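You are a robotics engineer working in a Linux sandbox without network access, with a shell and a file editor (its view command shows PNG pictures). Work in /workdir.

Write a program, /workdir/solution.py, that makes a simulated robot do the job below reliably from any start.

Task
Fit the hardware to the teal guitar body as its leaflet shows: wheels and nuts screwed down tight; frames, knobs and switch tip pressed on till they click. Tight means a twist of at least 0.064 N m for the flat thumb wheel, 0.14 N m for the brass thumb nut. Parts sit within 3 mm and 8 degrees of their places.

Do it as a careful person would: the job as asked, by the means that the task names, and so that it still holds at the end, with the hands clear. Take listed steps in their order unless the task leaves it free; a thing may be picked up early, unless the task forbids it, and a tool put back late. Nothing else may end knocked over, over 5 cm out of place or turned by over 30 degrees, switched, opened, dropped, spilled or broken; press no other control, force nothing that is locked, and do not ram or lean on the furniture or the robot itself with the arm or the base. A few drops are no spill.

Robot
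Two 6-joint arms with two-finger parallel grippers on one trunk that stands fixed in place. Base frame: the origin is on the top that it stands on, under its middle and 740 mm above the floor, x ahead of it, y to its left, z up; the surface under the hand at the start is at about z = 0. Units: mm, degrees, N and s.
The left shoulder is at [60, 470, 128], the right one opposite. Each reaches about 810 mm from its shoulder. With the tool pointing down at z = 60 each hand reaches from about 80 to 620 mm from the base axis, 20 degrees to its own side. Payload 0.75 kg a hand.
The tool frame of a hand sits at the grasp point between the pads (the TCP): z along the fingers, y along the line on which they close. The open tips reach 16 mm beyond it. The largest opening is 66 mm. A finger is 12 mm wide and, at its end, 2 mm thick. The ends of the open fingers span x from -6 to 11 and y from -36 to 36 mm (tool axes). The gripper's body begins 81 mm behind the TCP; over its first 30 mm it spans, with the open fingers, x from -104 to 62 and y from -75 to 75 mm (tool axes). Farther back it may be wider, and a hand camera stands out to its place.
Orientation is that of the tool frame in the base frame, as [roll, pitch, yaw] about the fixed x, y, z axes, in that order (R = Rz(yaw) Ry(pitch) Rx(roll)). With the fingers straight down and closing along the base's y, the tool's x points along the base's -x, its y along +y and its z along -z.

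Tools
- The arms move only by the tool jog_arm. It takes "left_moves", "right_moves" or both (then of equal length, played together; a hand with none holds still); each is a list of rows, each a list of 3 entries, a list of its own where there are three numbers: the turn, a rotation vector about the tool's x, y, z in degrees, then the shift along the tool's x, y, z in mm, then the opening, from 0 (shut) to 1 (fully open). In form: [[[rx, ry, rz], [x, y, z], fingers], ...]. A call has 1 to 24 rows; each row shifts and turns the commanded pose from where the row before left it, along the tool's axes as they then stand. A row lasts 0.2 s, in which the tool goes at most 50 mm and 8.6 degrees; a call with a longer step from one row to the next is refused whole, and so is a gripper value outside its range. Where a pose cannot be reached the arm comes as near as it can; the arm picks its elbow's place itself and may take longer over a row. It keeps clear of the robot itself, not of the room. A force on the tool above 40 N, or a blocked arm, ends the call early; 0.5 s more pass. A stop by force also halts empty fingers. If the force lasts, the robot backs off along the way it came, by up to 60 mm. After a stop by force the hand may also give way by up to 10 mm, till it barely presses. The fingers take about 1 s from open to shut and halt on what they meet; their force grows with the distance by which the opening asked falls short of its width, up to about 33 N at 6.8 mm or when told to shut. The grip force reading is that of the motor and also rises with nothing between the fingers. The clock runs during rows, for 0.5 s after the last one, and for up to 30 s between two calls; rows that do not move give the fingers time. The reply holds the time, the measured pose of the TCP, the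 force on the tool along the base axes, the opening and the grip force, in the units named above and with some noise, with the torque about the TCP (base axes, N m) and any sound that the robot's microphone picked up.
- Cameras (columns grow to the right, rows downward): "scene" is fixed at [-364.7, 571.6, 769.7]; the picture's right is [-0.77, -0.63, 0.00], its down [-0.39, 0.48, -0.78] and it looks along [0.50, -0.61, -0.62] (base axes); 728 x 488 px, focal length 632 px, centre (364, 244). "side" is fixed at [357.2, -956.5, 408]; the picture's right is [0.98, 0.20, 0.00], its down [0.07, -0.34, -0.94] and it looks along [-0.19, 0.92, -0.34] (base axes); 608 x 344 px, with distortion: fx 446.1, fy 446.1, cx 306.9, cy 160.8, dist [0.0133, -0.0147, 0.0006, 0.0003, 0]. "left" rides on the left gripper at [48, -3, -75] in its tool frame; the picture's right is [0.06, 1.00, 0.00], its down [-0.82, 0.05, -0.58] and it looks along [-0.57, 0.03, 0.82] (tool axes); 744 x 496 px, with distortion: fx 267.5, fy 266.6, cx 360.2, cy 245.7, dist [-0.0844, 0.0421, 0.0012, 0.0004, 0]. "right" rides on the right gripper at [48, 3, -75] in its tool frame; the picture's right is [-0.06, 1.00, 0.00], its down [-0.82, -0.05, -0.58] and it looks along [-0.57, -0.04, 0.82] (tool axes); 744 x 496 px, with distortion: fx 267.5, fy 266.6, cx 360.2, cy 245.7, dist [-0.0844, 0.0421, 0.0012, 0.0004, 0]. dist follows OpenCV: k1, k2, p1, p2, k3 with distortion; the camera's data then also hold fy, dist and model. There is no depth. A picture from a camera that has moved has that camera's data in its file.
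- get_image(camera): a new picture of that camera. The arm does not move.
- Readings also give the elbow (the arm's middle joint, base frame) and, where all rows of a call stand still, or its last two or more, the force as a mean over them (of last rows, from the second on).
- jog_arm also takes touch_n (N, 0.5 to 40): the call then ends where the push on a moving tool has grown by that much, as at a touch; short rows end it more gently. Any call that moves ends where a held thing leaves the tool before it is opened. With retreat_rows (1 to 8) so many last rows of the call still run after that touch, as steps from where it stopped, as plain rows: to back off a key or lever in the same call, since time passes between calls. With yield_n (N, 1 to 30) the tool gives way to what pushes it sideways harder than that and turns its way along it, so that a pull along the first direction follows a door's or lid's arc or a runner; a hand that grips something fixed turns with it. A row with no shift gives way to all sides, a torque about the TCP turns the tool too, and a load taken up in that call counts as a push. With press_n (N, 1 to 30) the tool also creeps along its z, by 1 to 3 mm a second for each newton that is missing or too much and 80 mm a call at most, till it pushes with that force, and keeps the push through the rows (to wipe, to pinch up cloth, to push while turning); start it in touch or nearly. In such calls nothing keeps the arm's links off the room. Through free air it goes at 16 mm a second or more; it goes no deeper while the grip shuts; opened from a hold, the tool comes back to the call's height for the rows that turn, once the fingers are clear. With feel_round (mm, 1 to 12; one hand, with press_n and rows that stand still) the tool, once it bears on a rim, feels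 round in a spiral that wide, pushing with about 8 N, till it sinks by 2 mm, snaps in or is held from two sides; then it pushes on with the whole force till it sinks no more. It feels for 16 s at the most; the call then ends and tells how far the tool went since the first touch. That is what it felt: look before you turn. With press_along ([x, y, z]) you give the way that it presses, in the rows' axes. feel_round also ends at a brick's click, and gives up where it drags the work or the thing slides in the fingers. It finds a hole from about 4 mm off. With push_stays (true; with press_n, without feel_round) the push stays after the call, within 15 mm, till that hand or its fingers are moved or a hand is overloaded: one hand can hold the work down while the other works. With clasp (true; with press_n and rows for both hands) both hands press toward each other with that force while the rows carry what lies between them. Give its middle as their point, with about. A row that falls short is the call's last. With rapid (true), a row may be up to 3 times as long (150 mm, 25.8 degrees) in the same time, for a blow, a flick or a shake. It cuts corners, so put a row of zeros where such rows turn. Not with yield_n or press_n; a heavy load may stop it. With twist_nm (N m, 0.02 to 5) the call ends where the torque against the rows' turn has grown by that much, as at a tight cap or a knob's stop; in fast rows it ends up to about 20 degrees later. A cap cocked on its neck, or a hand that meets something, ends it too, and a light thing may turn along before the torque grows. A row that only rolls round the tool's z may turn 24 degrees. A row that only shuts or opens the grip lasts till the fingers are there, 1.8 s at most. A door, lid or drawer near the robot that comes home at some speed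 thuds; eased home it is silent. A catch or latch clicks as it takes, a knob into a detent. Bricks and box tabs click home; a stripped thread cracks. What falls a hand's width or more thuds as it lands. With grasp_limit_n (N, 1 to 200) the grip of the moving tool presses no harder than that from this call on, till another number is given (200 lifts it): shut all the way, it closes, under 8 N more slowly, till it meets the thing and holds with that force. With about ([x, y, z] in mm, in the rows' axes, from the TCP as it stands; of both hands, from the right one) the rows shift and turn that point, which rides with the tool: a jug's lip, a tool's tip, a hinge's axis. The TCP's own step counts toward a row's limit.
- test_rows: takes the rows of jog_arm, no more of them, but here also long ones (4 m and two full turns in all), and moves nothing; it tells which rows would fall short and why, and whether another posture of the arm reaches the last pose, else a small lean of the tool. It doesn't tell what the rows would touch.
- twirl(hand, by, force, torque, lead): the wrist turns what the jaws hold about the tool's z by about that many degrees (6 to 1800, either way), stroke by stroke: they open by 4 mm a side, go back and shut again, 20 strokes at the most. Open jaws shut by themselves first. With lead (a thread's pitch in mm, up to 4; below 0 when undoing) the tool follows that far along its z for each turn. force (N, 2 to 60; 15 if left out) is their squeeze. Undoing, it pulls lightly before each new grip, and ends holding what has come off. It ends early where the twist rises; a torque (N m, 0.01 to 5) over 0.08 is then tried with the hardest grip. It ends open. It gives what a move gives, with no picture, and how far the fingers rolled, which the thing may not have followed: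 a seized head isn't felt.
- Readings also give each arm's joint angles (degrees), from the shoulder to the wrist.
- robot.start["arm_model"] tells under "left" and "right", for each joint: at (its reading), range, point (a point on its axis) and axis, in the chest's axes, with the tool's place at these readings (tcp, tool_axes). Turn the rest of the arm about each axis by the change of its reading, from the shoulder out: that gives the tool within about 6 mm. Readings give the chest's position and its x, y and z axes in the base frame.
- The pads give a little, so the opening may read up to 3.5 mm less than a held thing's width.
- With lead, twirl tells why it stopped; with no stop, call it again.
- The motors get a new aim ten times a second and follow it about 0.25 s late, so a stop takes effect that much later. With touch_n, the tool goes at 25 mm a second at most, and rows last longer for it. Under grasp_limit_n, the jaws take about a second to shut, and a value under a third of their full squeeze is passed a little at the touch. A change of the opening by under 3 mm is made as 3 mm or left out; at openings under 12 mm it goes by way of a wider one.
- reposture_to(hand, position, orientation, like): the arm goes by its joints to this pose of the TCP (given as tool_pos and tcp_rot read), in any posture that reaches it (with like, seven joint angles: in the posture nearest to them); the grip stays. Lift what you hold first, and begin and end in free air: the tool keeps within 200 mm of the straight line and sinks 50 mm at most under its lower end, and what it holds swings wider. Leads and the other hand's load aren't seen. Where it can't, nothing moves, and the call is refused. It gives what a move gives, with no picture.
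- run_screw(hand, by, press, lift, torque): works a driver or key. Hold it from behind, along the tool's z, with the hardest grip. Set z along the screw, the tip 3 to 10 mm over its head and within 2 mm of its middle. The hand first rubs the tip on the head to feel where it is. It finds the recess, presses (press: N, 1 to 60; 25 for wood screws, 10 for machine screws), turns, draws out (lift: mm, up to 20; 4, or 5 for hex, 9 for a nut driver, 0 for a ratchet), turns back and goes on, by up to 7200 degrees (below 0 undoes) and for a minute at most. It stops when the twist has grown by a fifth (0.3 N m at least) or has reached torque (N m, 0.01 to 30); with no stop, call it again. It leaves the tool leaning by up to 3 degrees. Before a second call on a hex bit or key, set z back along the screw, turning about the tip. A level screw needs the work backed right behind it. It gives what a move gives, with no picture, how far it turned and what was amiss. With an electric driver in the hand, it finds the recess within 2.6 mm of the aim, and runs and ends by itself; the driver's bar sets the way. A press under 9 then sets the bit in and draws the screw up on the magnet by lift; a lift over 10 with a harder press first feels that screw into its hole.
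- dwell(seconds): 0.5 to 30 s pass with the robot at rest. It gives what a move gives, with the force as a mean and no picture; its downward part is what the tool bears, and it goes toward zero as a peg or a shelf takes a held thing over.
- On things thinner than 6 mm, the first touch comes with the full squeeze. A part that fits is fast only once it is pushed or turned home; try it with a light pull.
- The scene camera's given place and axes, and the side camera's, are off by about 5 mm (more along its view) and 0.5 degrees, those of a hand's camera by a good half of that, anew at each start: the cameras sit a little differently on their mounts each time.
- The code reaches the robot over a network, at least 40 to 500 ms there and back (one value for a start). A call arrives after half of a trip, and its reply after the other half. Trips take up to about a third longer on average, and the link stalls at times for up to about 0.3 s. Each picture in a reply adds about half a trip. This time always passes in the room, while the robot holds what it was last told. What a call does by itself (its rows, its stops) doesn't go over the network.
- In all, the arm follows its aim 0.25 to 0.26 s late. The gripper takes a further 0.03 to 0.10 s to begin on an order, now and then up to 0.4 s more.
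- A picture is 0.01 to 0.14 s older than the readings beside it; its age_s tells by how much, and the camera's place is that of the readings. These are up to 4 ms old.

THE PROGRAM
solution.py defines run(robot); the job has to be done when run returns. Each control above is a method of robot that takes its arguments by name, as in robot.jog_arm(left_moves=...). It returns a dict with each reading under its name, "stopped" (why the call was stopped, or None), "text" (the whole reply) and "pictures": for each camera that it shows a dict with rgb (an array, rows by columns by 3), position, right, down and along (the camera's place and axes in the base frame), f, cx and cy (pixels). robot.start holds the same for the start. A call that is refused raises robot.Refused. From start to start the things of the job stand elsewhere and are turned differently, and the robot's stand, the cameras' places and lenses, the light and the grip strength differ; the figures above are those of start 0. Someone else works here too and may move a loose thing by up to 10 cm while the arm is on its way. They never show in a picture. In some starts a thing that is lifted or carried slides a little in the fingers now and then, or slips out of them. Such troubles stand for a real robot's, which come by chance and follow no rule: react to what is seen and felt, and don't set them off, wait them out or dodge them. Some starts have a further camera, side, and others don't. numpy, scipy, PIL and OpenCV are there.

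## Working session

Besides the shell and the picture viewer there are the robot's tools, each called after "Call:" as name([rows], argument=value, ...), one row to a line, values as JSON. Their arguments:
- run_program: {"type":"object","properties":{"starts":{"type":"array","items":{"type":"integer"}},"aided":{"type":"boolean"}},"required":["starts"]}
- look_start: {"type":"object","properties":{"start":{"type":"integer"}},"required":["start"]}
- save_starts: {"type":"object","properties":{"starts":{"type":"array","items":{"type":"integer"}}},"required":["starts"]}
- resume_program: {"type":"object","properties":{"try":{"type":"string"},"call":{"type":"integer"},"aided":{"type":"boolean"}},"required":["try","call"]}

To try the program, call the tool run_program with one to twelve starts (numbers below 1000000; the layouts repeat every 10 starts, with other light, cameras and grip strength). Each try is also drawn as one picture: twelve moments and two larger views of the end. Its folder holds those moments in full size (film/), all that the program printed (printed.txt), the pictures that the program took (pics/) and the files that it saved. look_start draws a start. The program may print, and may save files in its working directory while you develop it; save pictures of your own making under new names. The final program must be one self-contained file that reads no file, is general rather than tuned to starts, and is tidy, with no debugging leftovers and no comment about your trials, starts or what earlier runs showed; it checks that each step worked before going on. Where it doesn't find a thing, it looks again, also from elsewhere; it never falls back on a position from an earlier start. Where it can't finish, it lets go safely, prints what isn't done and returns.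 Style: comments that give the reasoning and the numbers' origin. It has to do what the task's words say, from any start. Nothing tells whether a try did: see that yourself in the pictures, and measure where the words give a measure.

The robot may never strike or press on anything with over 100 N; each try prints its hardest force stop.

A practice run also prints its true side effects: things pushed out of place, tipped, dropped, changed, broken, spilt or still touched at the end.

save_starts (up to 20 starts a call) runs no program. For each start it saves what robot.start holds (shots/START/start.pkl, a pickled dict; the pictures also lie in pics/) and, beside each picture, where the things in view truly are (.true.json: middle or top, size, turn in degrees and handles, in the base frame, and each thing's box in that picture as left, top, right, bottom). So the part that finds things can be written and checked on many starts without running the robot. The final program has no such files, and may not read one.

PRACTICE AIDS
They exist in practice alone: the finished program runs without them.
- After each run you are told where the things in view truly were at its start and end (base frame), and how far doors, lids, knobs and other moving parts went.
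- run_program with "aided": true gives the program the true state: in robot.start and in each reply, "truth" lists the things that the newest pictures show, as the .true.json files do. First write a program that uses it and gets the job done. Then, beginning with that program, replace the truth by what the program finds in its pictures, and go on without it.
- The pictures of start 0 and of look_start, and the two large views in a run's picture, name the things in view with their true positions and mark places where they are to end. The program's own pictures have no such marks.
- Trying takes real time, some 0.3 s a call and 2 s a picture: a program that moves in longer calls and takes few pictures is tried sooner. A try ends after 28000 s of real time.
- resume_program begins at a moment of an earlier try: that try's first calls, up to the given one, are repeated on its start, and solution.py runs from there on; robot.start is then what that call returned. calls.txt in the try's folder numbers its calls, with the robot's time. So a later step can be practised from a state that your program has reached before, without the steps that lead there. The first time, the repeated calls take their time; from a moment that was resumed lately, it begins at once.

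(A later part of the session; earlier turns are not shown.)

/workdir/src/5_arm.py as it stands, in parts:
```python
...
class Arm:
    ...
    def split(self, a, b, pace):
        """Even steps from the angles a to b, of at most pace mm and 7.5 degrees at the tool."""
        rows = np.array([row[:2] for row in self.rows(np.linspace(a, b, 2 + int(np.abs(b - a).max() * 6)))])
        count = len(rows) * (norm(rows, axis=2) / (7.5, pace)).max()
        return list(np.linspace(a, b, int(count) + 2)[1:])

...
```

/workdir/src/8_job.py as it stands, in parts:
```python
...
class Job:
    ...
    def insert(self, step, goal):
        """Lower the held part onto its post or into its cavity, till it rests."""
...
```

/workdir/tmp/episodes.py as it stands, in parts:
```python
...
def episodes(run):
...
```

View /workdir/tmp/tips.png

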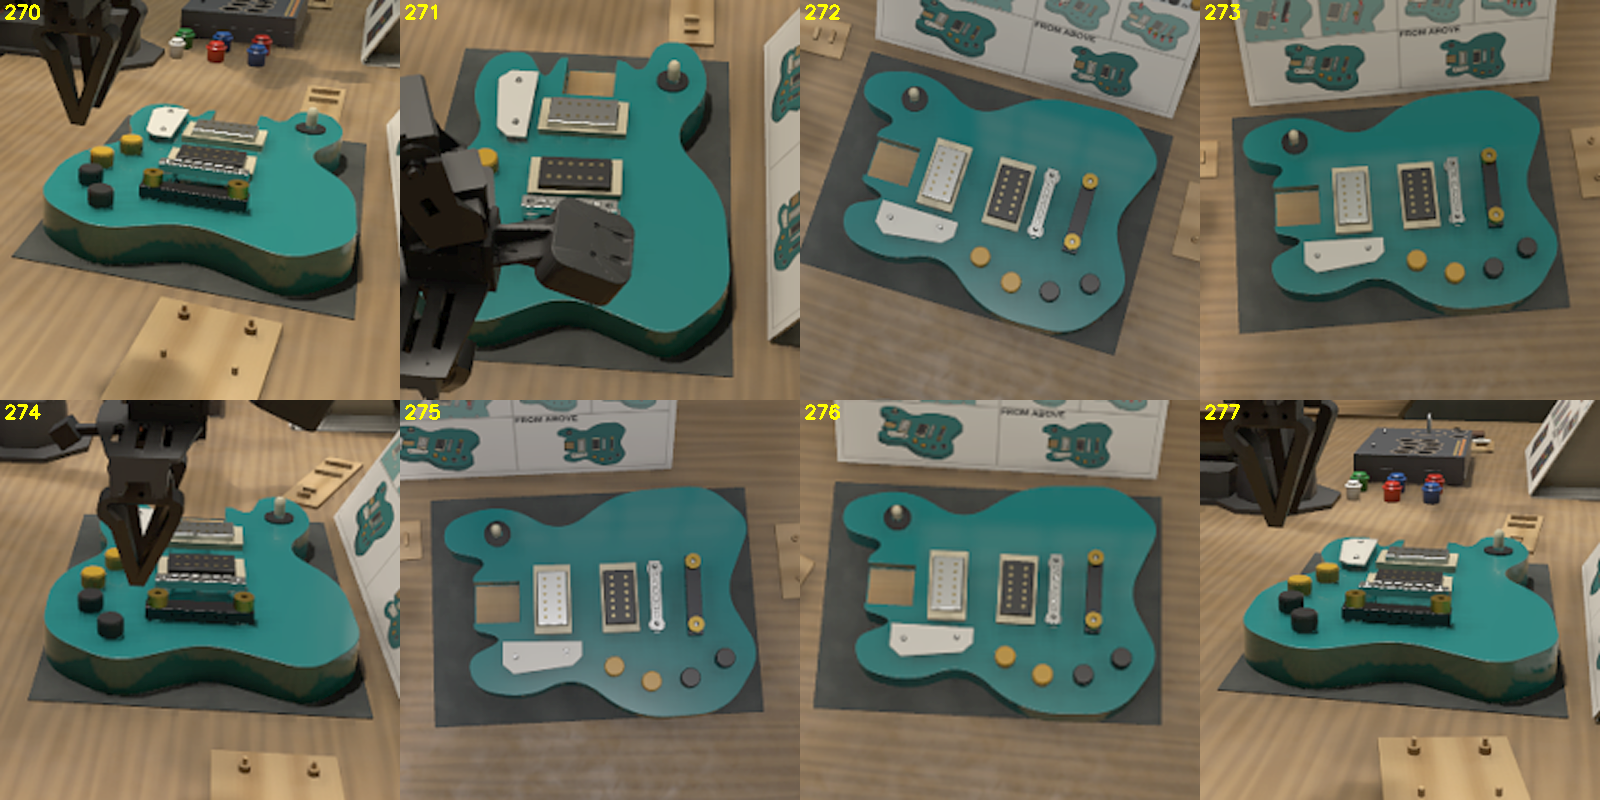

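Call:
run_program(starts=[278,279,280,282,283,285,288,289])

```text
start 278: the program ran to its end; ended at 1579 s after 1075 calls; force stops 1, the hardest at 40 N; side effects: none; picture: runs/054_start278/film.png
truly, at the start (base frame, mm): silver pickup middle [96.0, 89.0, 17.0], turned -127.0 degrees; black pickup middle [95.0, 297.0, 17.0], turned -166.0 degrees; silver bridge middle [249.0, -443.0, 7.0], turned 172.0 degrees; black tailpiece middle [247.0, -293.0, 6.0], turned 143.0 degrees; black switch ring middle [516.0, 269.0, 16.0], turned -63.0 degrees; white pickguard middle [467.0, 361.0, 16.0], turned -63.0 degrees; cream pickup frame middle [262.0, 274.0, 5.0], turned -91.0 degrees; cream pickup frame middle [375.0, 326.0, 5.0], turned 6.0 degrees; flat thumb wheel middle [332.0, -317.0, 15.0], turned -87.0 degrees; brass thumb nut middle [518.0, -317.0, 6.0], turned 167.0 degrees; flat thumb wheel middle [386.0, -314.0, 15.0], turned -87.0 degrees; brass thumb nut middle [383.0, -448.0, 12.0], turned -165.0 degrees; gold guitar knob middle [27.0, -160.0, 8.0], turned 134.0 degrees; gold guitar knob middle [124.0, -153.0, 8.0], turned -51.0 degrees; black guitar knob middle [172.0, -267.0, 8.0], turned -52.0 degrees; black guitar knob middle [63.0, -291.0, 8.0], turned 115.0 degrees
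truly, at the end (base frame, mm): silver pickup middle [336.0, 21.0, 41.0], turned 88.0 degrees; black pickup middle [332.0, -65.0, 41.0], turned 89.0 degrees; silver bridge middle [331.0, -111.0, 59.0], turned 89.0 degrees; black tailpiece middle [329.0, -159.0, 51.0], turned 88.0 degrees; black switch ring middle [427.0, 88.0, 44.0], turned 129.0 degrees; white pickguard middle [260.0, 38.0, 51.0], turned -92.0 degrees; cream pickup frame middle [336.0, 21.0, 47.0], turned -92.0 degrees; cream pickup frame middle [333.0, -65.0, 47.0], turned -89.0 degrees; flat thumb wheel middle [368.0, -112.0, 49.0], turned -67.0 degrees; brass thumb nut middle [289.0, -158.0, 63.0], turned -157.0 degrees; flat thumb wheel middle [294.0, -110.0, 49.0], turned -55.0 degrees; brass thumb nut middle [371.0, -160.0, 63.0], turned -154.0 degrees; gold guitar knob middle [222.0, -98.0, 52.0], turned 147.0 degrees; gold guitar knob middle [243.0, -52.0, 52.0], turned 22.0 degrees; black guitar knob middle [223.0, -147.0, 52.0], turned -10.0 degrees; black guitar knob middle [246.0, -192.0, 52.0], turned 172.0 degrees

start 279: the program ran to its end; ended at 1685 s after 1074 calls; force stops 0; side effects: none; picture: runs/054_start279/film.png
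truly, at the start (base frame, mm): silver pickup middle [64.0, 274.0, 17.0], turned 21.0 degrees; black pickup middle [87.0, 90.0, 17.0], turned -35.0 degrees; silver bridge middle [501.0, -380.0, 7.0], turned 24.0 degrees; black tailpiece middle [116.0, -132.0, 6.0], turned 70.0 degrees; black switch ring middle [504.0, 258.0, 16.0], turned -111.0 degrees; white pickguard middle [540.0, 356.0, 16.0], turned -111.0 degrees; cream pickup frame middle [289.0, 255.0, 5.0], turned 94.0 degrees; cream pickup frame middle [240.0, 384.0, 5.0], turned 112.0 degrees; flat thumb wheel middle [334.0, -330.0, 15.0], turned -93.0 degrees; brass thumb nut middle [319.0, -426.0, 12.0], turned 142.0 degrees; flat thumb wheel middle [389.0, -333.0, 15.0], turned -93.0 degrees; brass thumb nut middle [387.0, -266.0, 6.0], turned -103.0 degrees; gold guitar knob middle [257.0, -292.0, 8.0], turned -178.0 degrees; gold guitar knob middle [303.0, -266.0, 8.0], turned -24.0 degrees; black guitar knob middle [478.0, -459.0, 8.0], turned -63.0 degrees; black guitar knob middle [140.0, -280.0, 8.0], turned -59.0 degrees
truly, at the end (base frame, mm): silver pickup middle [338.0, 26.0, 41.0], turned 88.0 degrees; black pickup middle [335.0, -61.0, 41.0], turned 90.0 degrees; silver bridge middle [334.0, -107.0, 59.0], turned 89.0 degrees; black tailpiece middle [333.0, -155.0, 51.0], turned 89.0 degrees; black switch ring middle [429.0, 93.0, 44.0], turned -37.0 degrees; white pickguard middle [263.0, 41.0, 51.0], turned -92.0 degrees; cream pickup frame middle [338.0, 25.0, 47.0], turned 88.0 degrees; cream pickup frame middle [335.0, -61.0, 47.0], turned -89.0 degrees; flat thumb wheel middle [297.0, -106.0, 49.0], turned -65.0 degrees; brass thumb nut middle [374.0, -156.0, 63.0], turned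 -144.0 degrees; flat thumb wheel middle [371.0, -108.0, 49.0], turned -71.0 degrees; brass thumb nut middle [292.0, -154.0, 63.0], turned -106.0 degrees; gold guitar knob middle [246.0, -48.0, 52.0], turned -165.0 degrees; gold guitar knob middle [225.0, -94.0, 52.0], turned -43.0 degrees; black guitar knob middle [226.0, -143.0, 52.0], turned 38.0 degrees; black guitar knob middle [249.0, -189.0, 52.0], turned -46.0 degrees

start 280: the program ran to its end; ended at 1827 s after 1437 calls; force stops 0; side effects: none; picture: runs/054_start280/film.png
truly, at the start (base frame, mm): silver pickup middle [85.0, 195.0, 17.0], turned 68.0 degrees; black pickup middle [299.0, 231.0, 17.0], turned -29.0 degrees; silver bridge middle [535.0, -346.0, 7.0], turned 93.0 degrees; black tailpiece middle [77.0, -309.0, 6.0], turned -106.0 degrees; black switch ring middle [432.0, 236.0, 16.0], turned -91.0 degrees; white pickguard middle [432.0, 341.0, 16.0], turned -91.0 degrees; cream pickup frame middle [195.0, 278.0, 5.0], turned -61.0 degrees; cream pickup frame middle [315.0, 328.0, 5.0], turned -68.0 degrees; flat thumb wheel middle [363.0, -298.0, 15.0], turned -94.0 degrees; brass thumb nut middle [266.0, -422.0, 6.0], turned -98.0 degrees; flat thumb wheel middle [418.0, -302.0, 15.0], turned -94.0 degrees; brass thumb nut middle [332.0, -426.0, 12.0], turned 137.0 degrees; gold guitar knob middle [191.0, -454.0, 8.0], turned -104.0 degrees; gold guitar knob middle [245.0, -258.0, 8.0], turned -179.0 degrees; black guitar knob middle [138.0, -103.0, 8.0], turned 57.0 degrees; black guitar knob middle [520.0, -270.0, 8.0], turned 73.0 degrees
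truly, at the end (base frame, mm): silver pickup middle [340.0, 28.0, 41.0], turned -90.0 degrees; black pickup middle [340.0, -58.0, 41.0], turned -89.0 degrees; silver bridge middle [516.0, -422.0, 7.0], turned -65.0 degrees; black tailpiece middle [340.0, -152.0, 51.0], turned -90.0 degrees; black switch ring middle [432.0, 236.0, 16.0], turned -91.0 degrees; white pickguard middle [432.0, 341.0, 16.0], turned -91.0 degrees; cream pickup frame middle [340.0, -58.0, 47.0], turned 93.0 degrees; cream pickup frame middle [340.0, 28.0, 47.0], turned -90.0 degrees; flat thumb wheel middle [377.0, -104.0, 49.0], turned -77.0 degrees; brass thumb nut middle [266.0, -422.0, 6.0], turned -98.0 degrees; flat thumb wheel middle [303.0, -104.0, 49.0], turned -63.0 degrees; brass thumb nut middle [332.0, -428.0, 12.0], turned 137.0 degrees; gold guitar knob middle [191.0, -454.0, 8.0], turned -104.0 degrees; gold guitar knob middle [245.0, -258.0, 8.0], turned -179.0 degrees; black guitar knob middle [138.0, -103.0, 8.0], turned 57.0 degrees; black guitar knob middle [520.0, -270.0, 8.0], turned 72.0 degrees
Stopped at the bridge: it is nowhere to be seen.
Not fitted: bridge, thumb nut, thumb nut, switch ring, pickguard, switch tip, black knob, black knob, gold knob, gold knob

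start 282: the program ran to its end; ended at 1840 s after 1180 calls; force stops 0; side effects: none; picture: runs/054_start282/film.png
truly, at the start (base frame, mm): silver pickup middle [120.0, 267.0, 17.0], turned -97.0 degrees; black pickup middle [390.0, 264.0, 17.0], turned 2.0 degrees; silver bridge middle [71.0, -316.0, 7.0], turned -71.0 degrees; black tailpiece middle [250.0, -329.0, 6.0], turned -86.0 degrees; black switch ring middle [496.0, 251.0, 16.0], turned -88.0 degrees; white pickguard middle [490.0, 356.0, 16.0], turned -88.0 degrees; cream pickup frame middle [109.0, -3.0, 5.0], turned -113.0 degrees; cream pickup frame middle [276.0, 237.0, 5.0], turned -67.0 degrees; flat thumb wheel middle [365.0, -305.0, 15.0], turned -90.0 degrees; brass thumb nut middle [328.0, -373.0, 6.0], turned 16.0 degrees; flat thumb wheel middle [420.0, -305.0, 15.0], turned -90.0 degrees; brass thumb nut middle [180.0, -263.0, 6.0], turned -74.0 degrees; gold guitar knob middle [520.0, -454.0, 8.0], turned 127.0 degrees; gold guitar knob middle [136.0, -186.0, 8.0], turned -154.0 degrees; black guitar knob middle [545.0, -349.0, 8.0], turned 35.0 degrees; black guitar knob middle [183.0, -383.0, 8.0], turned 148.0 degrees
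truly, at the end (base frame, mm): silver pickup middle [340.0, 27.0, 41.0], turned -90.0 degrees; black pickup middle [339.0, -59.0, 41.0], turned -90.0 degrees; silver bridge middle [338.0, -105.0, 59.0], turned -90.0 degrees; black tailpiece middle [339.0, -153.0, 51.0], turned -91.0 degrees; black switch ring middle [430.0, 97.0, 44.0], turned -41.0 degrees; white pickguard middle [264.0, 42.0, 51.0], turned -91.0 degrees; cream pickup frame middle [339.0, -59.0, 47.0], turned -89.0 degrees; cream pickup frame middle [339.0, 27.0, 47.0], turned -91.0 degrees; flat thumb wheel middle [376.0, -105.0, 49.0], turned -67.0 degrees; brass thumb nut middle [380.0, -153.0, 63.0], turned 48.0 degrees; flat thumb wheel middle [302.0, -105.0, 49.0], turned -56.0 degrees; brass thumb nut middle [298.0, -153.0, 63.0], turned -90.0 degrees; gold guitar knob middle [249.0, -48.0, 52.0], turned -159.0 degrees; gold guitar knob middle [229.0, -94.0, 52.0], turned -64.0 degrees; black guitar knob middle [232.0, -143.0, 52.0], turned 94.0 degrees; black guitar knob middle [255.0, -188.0, 52.0], turned -168.0 degrees

start 283: the program ran to its end; ended at 1024 s after 834 calls; force stops 1, the hardest at 40 N; side effects: none; picture: runs/054_start283/film.png
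truly, at the start (base frame, mm): silver pickup middle [136.0, 221.0, 17.0], turned -84.0 degrees; black pickup middle [259.0, 302.0, 17.0], turned -7.0 degrees; silver bridge middle [537.0, -322.0, 7.0], turned -69.0 degrees; black tailpiece middle [242.0, -353.0, 6.0], turned -96.0 degrees; black switch ring middle [435.0, 235.0, 16.0], turned -93.0 degrees; white pickguard middle [438.0, 340.0, 16.0], turned -93.0 degrees; cream pickup frame middle [345.0, 242.0, 5.0], turned -91.0 degrees; cream pickup frame middle [566.0, 279.0, 5.0], turned 84.0 degrees; flat thumb wheel middle [365.0, -305.0, 15.0], turned -90.0 degrees; brass thumb nut middle [283.0, -399.0, 6.0], turned 103.0 degrees; flat thumb wheel middle [420.0, -305.0, 15.0], turned -90.0 degrees; brass thumb nut middle [231.0, -453.0, 6.0], turned 74.0 degrees; gold guitar knob middle [133.0, -142.0, 8.0], turned 61.0 degrees; gold guitar knob middle [291.0, -302.0, 8.0], turned -88.0 degrees; black guitar knob middle [9.0, -281.0, 8.0], turned -73.0 degrees; black guitar knob middle [36.0, -175.0, 8.0], turned -143.0 degrees
truly, at the end (base frame, mm): silver pickup middle [332.0, 96.0, 41.0], turned -69.0 degrees; black pickup middle [472.0, 135.0, 24.0], turned 168.0 degrees; silver bridge middle [537.0, -322.0, 7.0], turned -69.0 degrees; black tailpiece middle [242.0, -353.0, 6.0], turned -96.0 degrees; black switch ring middle [431.0, 266.0, 16.0], turned -98.0 degrees; white pickguard middle [444.0, 370.0, 16.0], turned -99.0 degrees; cream pickup frame middle [483.0, 126.0, 26.0], turned -13.0 degrees; cream pickup frame middle [356.0, 20.0, 47.0], turned -111.0 degrees; flat thumb wheel middle [365.0, -305.0, 15.0], turned -90.0 degrees; brass thumb nut middle [283.0, -399.0, 6.0], turned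 103.0 degrees; flat thumb wheel middle [420.0, -305.0, 15.0], turned -90.0 degrees; brass thumb nut middle [231.0, -453.0, 6.0], turned 74.0 degrees; gold guitar knob middle [133.0, -142.0, 8.0], turned 61.0 degrees; gold guitar knob middle [291.0, -302.0, 8.0], turned -88.0 degrees; black guitar knob middle [9.0, -281.0, 8.0], turned -73.0 degrees; black guitar knob middle [36.0, -175.0, 8.0], turned -143.0 degrees
Stopped at the pickup frame: it is nowhere to be seen.
Not fitted: pickup frame, thumb wheel, thumb wheel, tailpiece, bridge, thumb nut, thumb nut, switch ring, pickguard, switch tip, black knob, black knob, gold knob, gold knob

start 285: the program ran to its end; ended at 1777 s after 1161 calls; force stops 0; side effects: none; picture: runs/054_start285/film.png
truly, at the start (base frame, mm): silver pickup middle [330.0, 239.0, 17.0], turned -125.0 degrees; black pickup middle [317.0, 393.0, 17.0], turned -52.0 degrees; silver bridge middle [131.0, -138.0, 7.0], turned 157.0 degrees; black tailpiece middle [515.0, -398.0, 6.0], turned 144.0 degrees; black switch ring middle [438.0, 228.0, 16.0], turned -88.0 degrees; white pickguard middle [433.0, 333.0, 16.0], turned -88.0 degrees; cream pickup frame middle [585.0, 360.0, 5.0], turned -134.0 degrees; cream pickup frame middle [147.0, 273.0, 5.0], turned 6.0 degrees; flat thumb wheel middle [365.0, -305.0, 15.0], turned -90.0 degrees; brass thumb nut middle [333.0, -442.0, 10.0], turned 66.0 degrees; flat thumb wheel middle [420.0, -305.0, 15.0], turned -90.0 degrees; brass thumb nut middle [523.0, -179.0, 6.0], turned -91.0 degrees; gold guitar knob middle [221.0, -373.0, 8.0], turned 99.0 degrees; gold guitar knob middle [154.0, -292.0, 8.0], turned 107.0 degrees; black guitar knob middle [213.0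, -268.0, 8.0], turned -172.0 degrees; black guitar knob middle [261.0, -317.0, 8.0], turned 140.0 degrees
truly, at the end (base frame, mm): silver pickup middle [339.0, 29.0, 41.0], turned -91.0 degrees; black pickup middle [338.0, -57.0, 41.0], turned 91.0 degrees; silver bridge middle [339.0, -103.0, 59.0], turned 90.0 degrees; black tailpiece middle [338.0, -151.0, 51.0], turned 90.0 degrees; black switch ring middle [428.0, 100.0, 44.0], turned -12.0 degrees; white pickguard middle [263.0, 43.0, 51.0], turned -91.0 degrees; cream pickup frame middle [338.0, -57.0, 47.0], turned -88.0 degrees; cream pickup frame middle [338.0, 29.0, 47.0], turned 89.0 degrees; flat thumb wheel middle [375.0, -103.0, 49.0], turned -57.0 degrees; brass thumb nut middle [297.0, -151.0, 63.0], turned 50.0 degrees; flat thumb wheel middle [301.0, -103.0, 49.0], turned -51.0 degrees; brass thumb nut middle [379.0, -151.0, 63.0], turned -35.0 degrees; gold guitar knob middle [228.0, -93.0, 52.0], turned 147.0 degrees; gold guitar knob middle [248.0, -47.0, 52.0], turned 107.0 degrees; black guitar knob middle [255.0, -187.0, 52.0], turned -158.0 degrees; black guitar knob middle [231.0, -142.0, 52.0], turned 168.0 degrees

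start 288: the program ran to its end; ended at 2156 s after 1280 calls; force stops 0; side effects: none; picture: runs/054_start288/film.png
truly, at the start (base frame, mm): silver pickup middle [96.0, 89.0, 17.0], turned -127.0 degrees; black pickup middle [95.0, 297.0, 17.0], turned -166.0 degrees; silver bridge middle [249.0, -443.0, 7.0], turned 172.0 degrees; black tailpiece middle [247.0, -293.0, 6.0], turned 143.0 degrees; black switch ring middle [516.0, 269.0, 16.0], turned -63.0 degrees; white pickguard middle [467.0, 361.0, 16.0], turned -63.0 degrees; cream pickup frame middle [262.0, 274.0, 5.0], turned -91.0 degrees; cream pickup frame middle [375.0, 327.0, 5.0], turned 6.0 degrees; flat thumb wheel middle [332.0, -317.0, 15.0], turned -87.0 degrees; brass thumb nut middle [519.0, -317.0, 6.0], turned 167.0 degrees; flat thumb wheel middle [387.0, -314.0, 15.0], turned -87.0 degrees; brass thumb nut middle [384.0, -447.0, 12.0], turned -165.0 degrees; gold guitar knob middle [27.0, -160.0, 8.0], turned 134.0 degrees; gold guitar knob middle [124.0, -153.0, 8.0], turned -51.0 degrees; black guitar knob middle [172.0, -267.0, 8.0], turned -52.0 degrees; black guitar knob middle [63.0, -291.0, 8.0], turned 115.0 degrees
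truly, at the end (base frame, mm): silver pickup middle [339.0, 28.0, 41.0], turned 90.0 degrees; black pickup middle [339.0, -58.0, 41.0], turned 91.0 degrees; silver bridge middle [339.0, -104.0, 59.0], turned 90.0 degrees; black tailpiece middle [339.0, -153.0, 51.0], turned 90.0 degrees; black switch ring middle [430.0, 98.0, 44.0], turned 131.0 degrees; white pickguard middle [264.0, 42.0, 51.0], turned -90.0 degrees; cream pickup frame middle [340.0, 28.0, 47.0], turned -90.0 degrees; cream pickup frame middle [340.0, -58.0, 47.0], turned -90.0 degrees; flat thumb wheel middle [303.0, -104.0, 49.0], turned -50.0 degrees; brass thumb nut middle [381.0, -152.0, 63.0], turned -84.0 degrees; flat thumb wheel middle [377.0, -104.0, 49.0], turned -69.0 degrees; brass thumb nut middle [299.0, -152.0, 63.0], turned -159.0 degrees; gold guitar knob middle [230.0, -94.0, 52.0], turned 152.0 degrees; gold guitar knob middle [250.0, -48.0, 52.0], turned 81.0 degrees; black guitar knob middle [233.0, -143.0, 52.0], turned -53.0 degrees; black guitar knob middle [257.0, -188.0, 52.0], turned 172.0 degrees

start 289: the program ran to its end; ended at 1815 s after 1111 calls; force stops 0; side effects: none; picture: runs/054_start289/film.png
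truly, at the start (base frame, mm): silver pickup middle [64.0, 274.0, 17.0], turned 21.0 degrees; black pickup middle [87.0, 90.0, 17.0], turned -35.0 degrees; silver bridge middle [501.0, -380.0, 7.0], turned 24.0 degrees; black tailpiece middle [116.0, -132.0, 6.0], turned 70.0 degrees; black switch ring middle [504.0, 258.0, 16.0], turned -111.0 degrees; white pickguard middle [540.0, 356.0, 16.0], turned -111.0 degrees; cream pickup frame middle [289.0, 255.0, 5.0], turned 94.0 degrees; cream pickup frame middle [240.0, 384.0, 5.0], turned 112.0 degrees; flat thumb wheel middle [334.0, -330.0, 15.0], turned -93.0 degrees; brass thumb nut middle [319.0, -426.0, 12.0], turned 142.0 degrees; flat thumb wheel middle [389.0, -333.0, 15.0], turned -93.0 degrees; brass thumb nut middle [387.0, -266.0, 6.0], turned -103.0 degrees; gold guitar knob middle [257.0, -292.0, 8.0], turned -178.0 degrees; gold guitar knob middle [303.0, -266.0, 8.0], turned -24.0 degrees; black guitar knob middle [478.0, -459.0, 8.0], turned -63.0 degrees; black guitar knob middle [140.0, -280.0, 8.0], turned -59.0 degrees
truly, at the end (base frame, mm): silver pickup middle [339.0, 27.0, 41.0], turned 89.0 degrees; black pickup middle [338.0, -60.0, 41.0], turned 90.0 degrees; silver bridge middle [338.0, -106.0, 59.0], turned 89.0 degrees; black tailpiece middle [337.0, -154.0, 51.0], turned -91.0 degrees; black switch ring middle [431.0, 96.0, 44.0], turned 144.0 degrees; white pickguard middle [263.0, 42.0, 51.0], turned -91.0 degrees; cream pickup frame middle [339.0, 27.0, 47.0], turned 89.0 degrees; cream pickup frame middle [338.0, -59.0, 47.0], turned -89.0 degrees; flat thumb wheel middle [301.0, -105.0, 49.0], turned -55.0 degrees; brass thumb nut middle [379.0, -154.0, 63.0], turned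 -142.0 degrees; flat thumb wheel middle [375.0, -106.0, 49.0], turned -68.0 degrees; brass thumb nut middle [297.0, -153.0, 63.0], turned -109.0 degrees; gold guitar knob middle [249.0, -48.0, 52.0], turned -164.0 degrees; gold guitar knob middle [228.0, -94.0, 52.0], turned -45.0 degrees; black guitar knob middle [231.0, -143.0, 52.0], turned 10.0 degrees; black guitar knob middle [254.0, -188.0, 52.0], turned -60.0 degrees
```

```bash
cd /workdir; ls runs/054_start283 runs/054_start283/pics | head -30; wc -l runs/054_start283/calls.txt; sed -n 1,3p runs/054_start283/calls.txt | cut -c1-400; ls tmp/*.py | tr '\n' ' '; cat dev/resume.py; cat tmp/episodes.py
```

```text
runs/054_start283:
calls.txt
film
film.png
pics
printed.txt
solution.py

runs/054_start283/pics:
000_left.json
000_left.png
000_right.json
000_right.png
000_scene.json
000_scene.png
000_side.json
000_side.png
002_right.json
002_right.png
004_left.json
004_left.png
005_right.json
005_right.png
007_right.json
007_right.png
008_left.json
008_left.png
011_left.json
011_left.png
012_scene.json
834 runs/054_start283/calls.txt
1 1.1 s dwell
2 1.1 s get_image
3 2.3 s dwell
tmp/an1.py tmp/an2.py tmp/arm1.py tmp/ba0.py tmp/ba1.py tmp/d1.py tmp/d2.py tmp/d3.py tmp/d4.py tmp/d5.py tmp/d6.py tmp/d7.py tmp/d8.py tmp/e1.py tmp/e2.py tmp/e3.py tmp/e4.py tmp/e60.py tmp/e61.py tmp/e62.py tmp/e63.py tmp/e70.py tmp/e71.py tmp/e90.py tmp/e91.py tmp/e92.py tmp/e93.py tmp/e94.py tmp/end.py tmp/ep2.py tmp/episodes.py tmp/fails.py tmp/fing.py tmp/fing2.py tmp/gb.py tmp/ld.py tmp/maps.py tmp/mont.py tmp/mosaic.py tmp/moves.py tmp/raw.py tmp/reg.py tmp/reg2.py tmp/rp.py tmp/seq.py tmp/show.py tmp/sl.py tmp/st.py tmp/sub.py tmp/t1.py tmp/t10.py tmp/t100.py tmp/t101.py tmp/t102.py tmp/t11.py tmp/t12.py tmp/t13.py tmp/t14.py tmp/t15.py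 tmp/t16.py tmp/t17.py tmp/t18.py tmp/t19.py tmp/t2.py tmp/t20.py tmp/t21.py tmp/t22.py tmp/t23.py tmp/t24.py tmp/t25.py tmp/t26.py tmp/t27.py tmp/t28.py tmp/t29.py tmp/t3.py tmp/t30.py tmp/t31.py tmp/t32.py tmp/t33.py tmp/t4.py tmp/t40.py tmp/t41.py tmp/t42.py tmp/t43.py tmp/t5.py tmp/t50.py tmp/t51.py tmp/t52.py tmp/t53.py tmp/t54.py tmp/t55.py tmp/t56.py tmp/t57.py tmp/t58.py tmp/t59.py tmp/t5o.py tmp/t6.py tmp/t60.py tmp/t61.py tmp/t62.py tmp/t63.py tmp/t64.py tmp/t7.py tmp/t70.py tmp/t71.py tmp/t72.py tmp/t73.py tmp/t8.py tmp/t80.py tmp/t81.py tmp/t82.py tmp/t9.py tmp/t90.py tmp/t91.py tmp/t92.py tmp/t93.py tmp/t94.py tmp/t95.py tmp/t96.py tmp/t97.py tmp/t98.py tmp/t99.py tmp/tips.py tmp/tipstat.py tmp/tl.py tmp/tr.py tmp/tune.py tmp/v.py tmp/zoom.py # goes on from a resumed moment: clock -> (steps done, lost point, last step to do)
TABLE = {689.8: (3, (339, 52, 120), 3), 267: (2, (339, 27, 85), 3), 1618: (12, (390, 180, 10), 12), 1449: (12, None, 12)}
def main(robot):
    k, lost, last = TABLE[min(TABLE, key=lambda t: abs(t - robot.start['clock']))]
    job = Job(robot); plain = spot_body_roughly
    globals()['spot_body_roughly'] = lambda picture, start, others=(): plain(picture, start, [(s.kind.shape, start @ standing(*s.at, s.seat, s.yaw)) for s in STEPS[:k]])
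    try:
        job.persist(job.survey, 3); job.bench.done = STEPS[:k]
        pictures = job.scan(); keep_search(job.bench, STEPS[k].kind, pictures, False); job.bench.find_parts(pictures)
        if lost is not None:
            job.lost = np.array(lost, float); job.bench.loose = [p for p in job.bench.loose if norm(p.pose[:2, 3] - lost[:2]) > 60]
        for step in STEPS[k:last + 1]: job.persist(lambda: job.mount(step), 8)
        job.persist(job.withdraw, 3)
    finally:
        if job.bench: pickle.dump((job.bench.body, [(a.side, a.offsets, a.mount) for a in job.arms]), open('cal.pkl', 'wb'))
run = dev(main)
import sys,glob,json,numpy as np
def episodes(run):
    P=[]
    for f in glob.glob(f'runs/{run}/pics/*.json'):
        n,side=f.split('/')[-1][:-5].split('_')[:2]
        if side in('left','right') and 'true' not in f:
            d=json.load(open(f)); P.append((int(n),side,np.array(d['position']),np.array(d['along']),f[:-5]+'.png'))
    P.sort(key=lambda p:p[0])
    calls={int(l.split()[0]):(float(l.split()[1]),l.split()[3]) for l in open(f'runs/{run}/calls.txt')}
    nums=sorted({int(f.split('/')[-1].split('_')[0]) for f in glob.glob(f'runs/{run}/pics/*.json')}-{0})
    gets=[k for k,c in calls.items() if c[1]=='get_image']; assert len(nums)==len(gets),(len(nums),len(gets))
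    to=dict(zip(nums,gets)); P=[(to[p[0]],)+p[1:] for p in P if p[0]]
    high=[p[2][2]>180 and p[3][2]<-0.6 for p in P]
    # the first close look ends the opening scan
    first=next(i for i,p in enumerate(P) if i>30 and p[2][2]<150)
    i=first; out=[]
    while i<len(P):
        j=i
        while j<len(P) and high[j] and (j==i or np.linalg.norm(P[j][2]-P[j-1][2])>25): j+=1
        if j-i>=4: out.append((i,j))
        i=max(j,i+1)
    return P,calls,out
if __name__=='__main__':
    for run in sys.argv[1:]:
        P,calls,out=episodes(run)
        for i,j in out:
            jogs=sum(calls[k][1]=='jog_arm' for k in range(P[i-1][0],P[i][0]))
            print(run[-3:],'t=%4.0f'%calls[P[i][0]][0],'views',j-i,'around',np.round(np.mean([p[2][:2] for p in P[i:i+5]],0)),'| before:',[tuple(int(v) for v in p[2]) for p in P[i-2:i]],'jogs',jogs,'| after',tuple(int(v) for v in P[j][2]))
```

View /workdir/runs/054_start283/film.png

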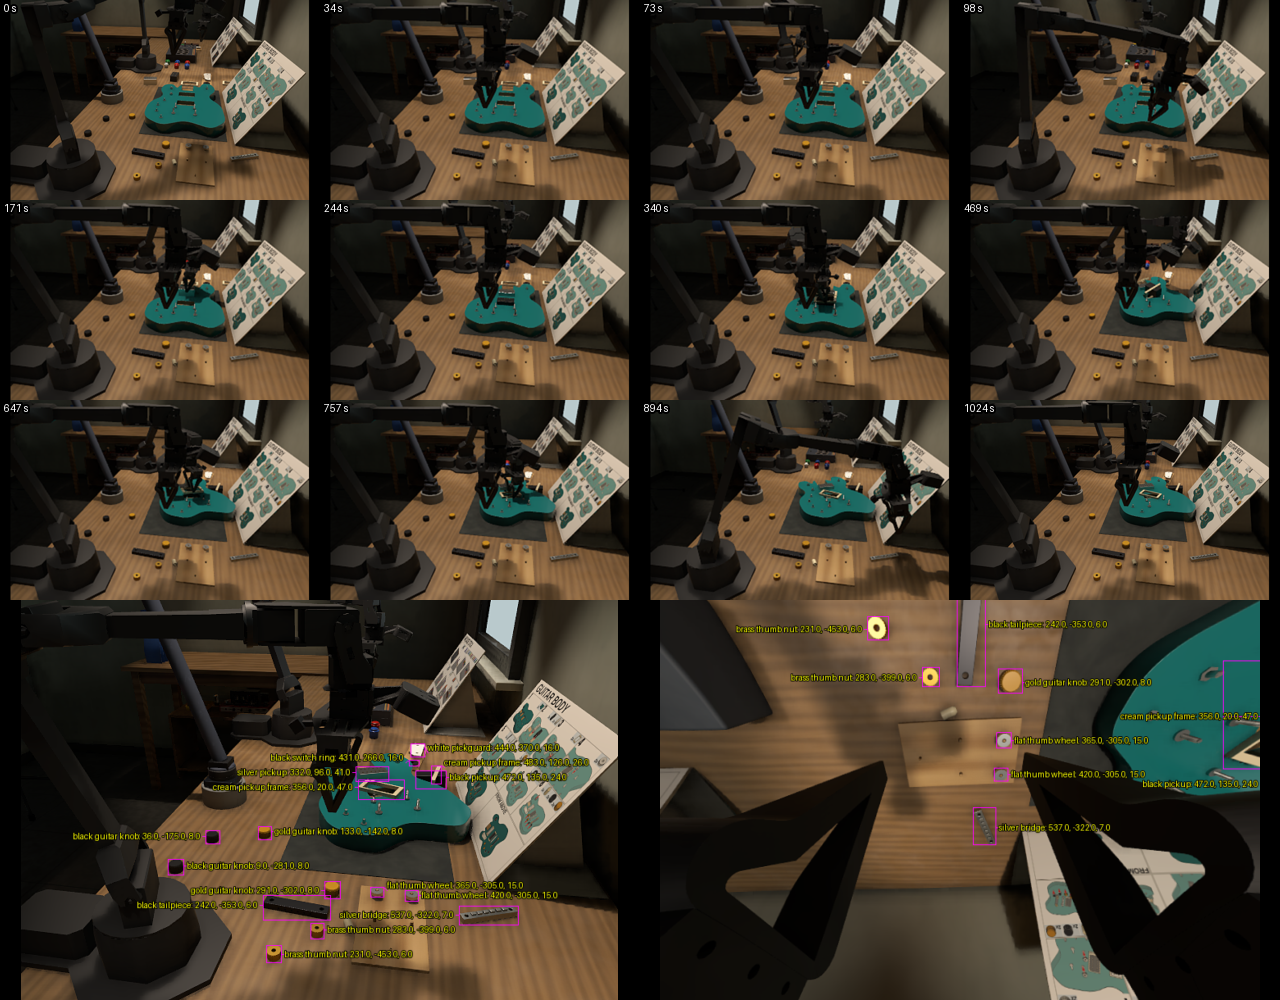

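View /workdir/runs/054_start280/film.png

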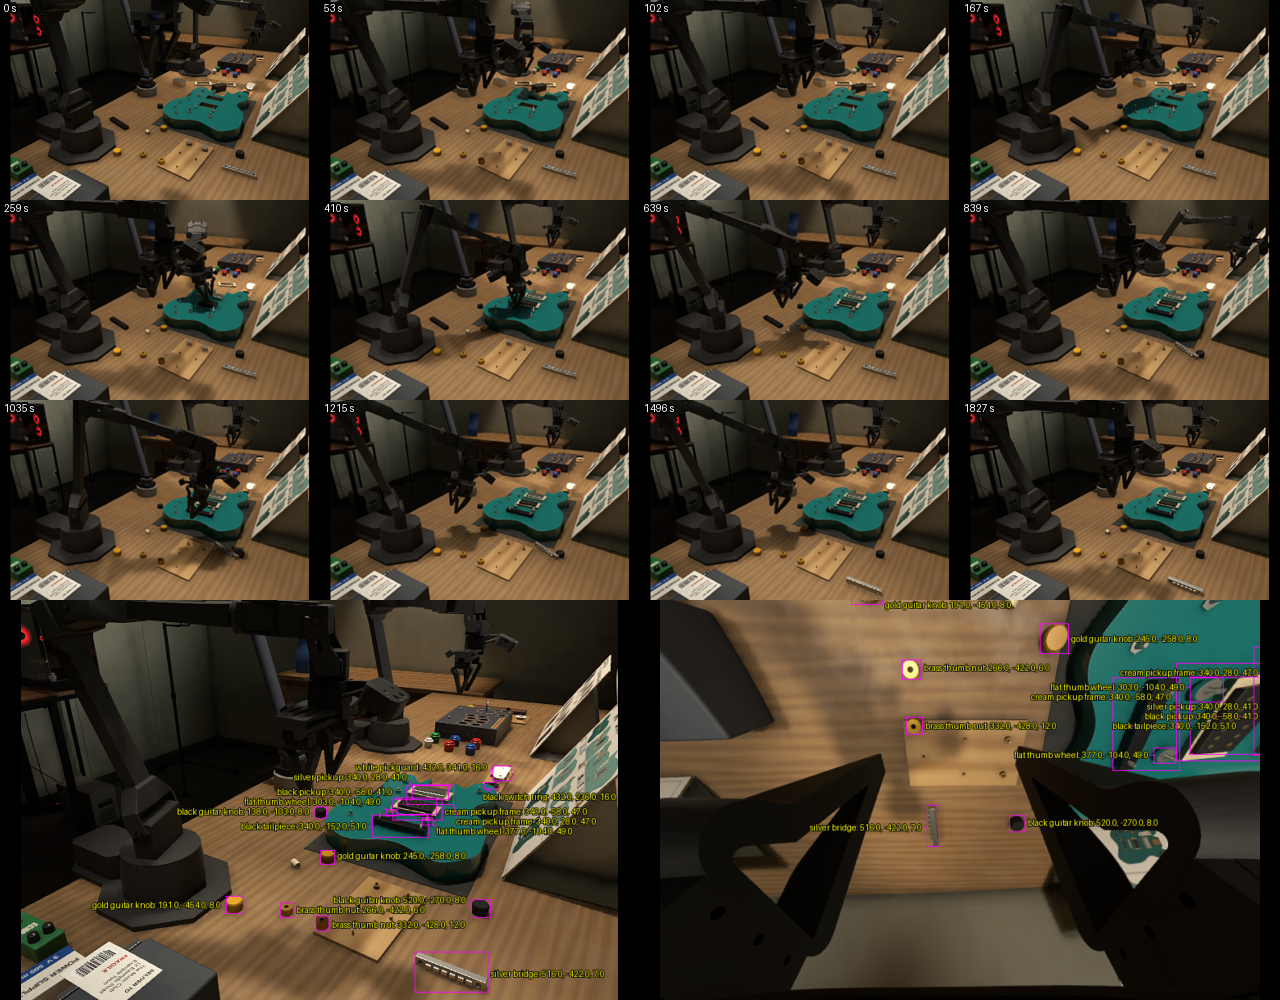

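```bash
cd /workdir && cat > tmp/span.py <<'E'
import sys,cv2,numpy as np
sys.path.insert(0,'tmp')
from episodes import episodes
run,a,b=sys.argv[1],float(sys.argv[2]),float(sys.argv[3]); n=int(sys.argv[4]) if len(sys.argv)>4 else 20
P,calls,_=episodes(run)
P=[p for p in P if a<=calls[p[0]][0]<=b]
print([(p[0],int(calls[p[0]][0]),p[1][0],tuple(int(v) for v in p[2])) for p in P])
if len(P)>n: P=[P[int(i)] for i in np.linspace(0,len(P)-1,n)]
T=[]
for p in P:
    im=cv2.imread(p[4])[20:400,110:610]; im=cv2.resize(im,(400,304),interpolation=cv2.INTER_AREA)
    cv2.putText(im,'%d %ds %s'%(p[0],calls[p[0]][0],p[4].split('/')[-1][:-4]),(4,16),0,0.55,(0,255,255),2); T.append(im)
while len(T)%4: T.append(T[0]*0)
cv2.imwrite(sys.argv[5] if len(sys.argv)>5 else 'tmp/span.png',np.vstack([np.hstack(T[i:i+4]) for i in range(0,len(T),4)]))
E
python3 tmp/span.py 054_start283 235 440 20 tmp/span.png; sed -n 1,834p runs/054_start283/calls.txt | awk '$2>235 && $2<400 {printf "%s:%s:%s ", $1,$2,substr($4,1,3)}'; ls runs/054_start283/film
```

```text
[(210, 238, 'l', (359, -51, 190)), (215, 247, 'l', (521, 277, 137)), (218, 249, 'l', (521, 278, 115)), (227, 262, 'l', (290, 19, 179)), (229, 264, 'l', (296, 25, 166)), (231, 265, 'l', (295, 26, 154)), (248, 288, 'l', (333, 240, 145)), (251, 289, 'l', (331, 237, 124)), (260, 304, 'l', (353, -61, 191)), (262, 305, 'l', (348, -58, 173)), (264, 307, 'l', (348, -58, 170)), (281, 331, 'l', (350, -58, 199)), (283, 333, 'l', (369, -52, 170)), (285, 334, 'l', (371, -55, 153)), (291, 340, 'l', (372, -56, 148)), (299, 354, 'l', (390, 132, 215)), (302, 356, 'l', (367, 150, 221)), (305, 359, 'l', (320, 83, 222)), (308, 362, 'l', (341, 83, 218)), (311, 364, 'l', (366, 98, 224)), (314, 377, 'l', (319, 88, 177)), (317, 378, 'l', (318, 87, 164)), (326, 393, 'l',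 (349, -57, 197)), (329, 399, 'l', (241, 36, 275)), (333, 407, 'l', (370, 17, 195)), (335, 408, 'l', (369, 17, 185)), (337, 409, 'l', (369, 18, 185)), (342, 415, 'l', (368, 15, 186)), (344, 417, 'l', (372, 17, 182)), (346, 418, 'l', (372, 16, 180)), (350, 422, 'l', (372, 16, 186)), (352, 428, 'l', (243, 376, 123))]
207:235.3:jog 208:236.5:jog 209:238.3:jog 210:238.4:get 211:238.7:tes 212:238.8:tes 213:244.4:jog 214:247.6:jog 215:247.7:get 216:247.9:tes 217:249.1:jog 218:249.3:get 219:249.5:tes 220:250.4:jog 221:251.4:jog 222:252.5:jog 223:254.7:jog 224:256.3:jog 225:261.7:jog 226:262.7:jog 227:262.8:get 228:264.2:jog 229:264.2:get 230:265.5:jog 231:265.6:get 232:266.9:jog 233:268.8:jog 234:270.8:jog 235:271.8:jog 236:272.8:jog 237:273.8:jog 238:274.8:jog 239:276.2:jog 240:277.8:jog 241:279.2:jog 242:280.6:jog 243:282.1:jog 244:283.7:jog 245:285.5:jog 246:285.6:tes 247:288.2:jog 248:288.3:get 249:288.6:tes 250:289.7:jog 251:289.8:get 252:290.2:tes 253:291.2:jog 254:292.2:jog 255:293.2:jog 256:295.4:jog 257:297.0:jog 258:302.4:jog 259:304.2:jog 260:304.3:get 261:305.6:jog 262:305.7:get 263:307.0:jog 264:307.1:get 265:308.5:jog 266:310.5:jog 267:312.5:jog 268:314.5:jog 269:315.5:jog 270:317.3:jog 271:318.3:jog 272:319.2:jog 273:320.8:jog 274:322.4:jog 275:323.4:jog 276:325.0:jog 277:326.6:jog 278:328.2:jog 279:329.8:jog 280:331.1:jog 281:331.2:get 282:333.1:jog 283:333.1:get 284:334.4:jog 285:334.5:get 286:335.9:jog 287:337.9:jog 288:338.6:jog 289:339.5:rep 290:340.5:jog 291:340.6:get 292:344.2:jog 293:345.2:jog 294:346.2:jog 295:348.8:jog 296:350.6:jog 297:350.7:tes 298:354.3:jog 299:354.4:get 300:354.5:tes 301:356.7:jog 302:356.8:get 303:356.9:tes 304:358.9:jog 305:359.0:get 306:359.1:tes 307:362.1:jog 308:362.1:get 309:362.3:tes 310:364.5:jog 311:364.6:get 312:375.6:tes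 313:377.6:jog 314:377.6:get 315:377.9:tes 316:378.9:jog 317:378.9:get 318:379.1:tes 319:380.1:jog 320:381.1:jog 321:382.1:jog 322:384.5:jog 323:386.1:jog 324:391.5:jog 325:393.7:jog 326:393.9:get 327:394.4:tes 328:399.4:jog 329:399.5:get 00_0s.png
01_34s.png
02_73s.png
03_98s.png
04_171s.png
05_244s.png
06_340s.png
07_469s.png
08_647s.png
09_757s.png
10_894s.png
11_1024s.png
```

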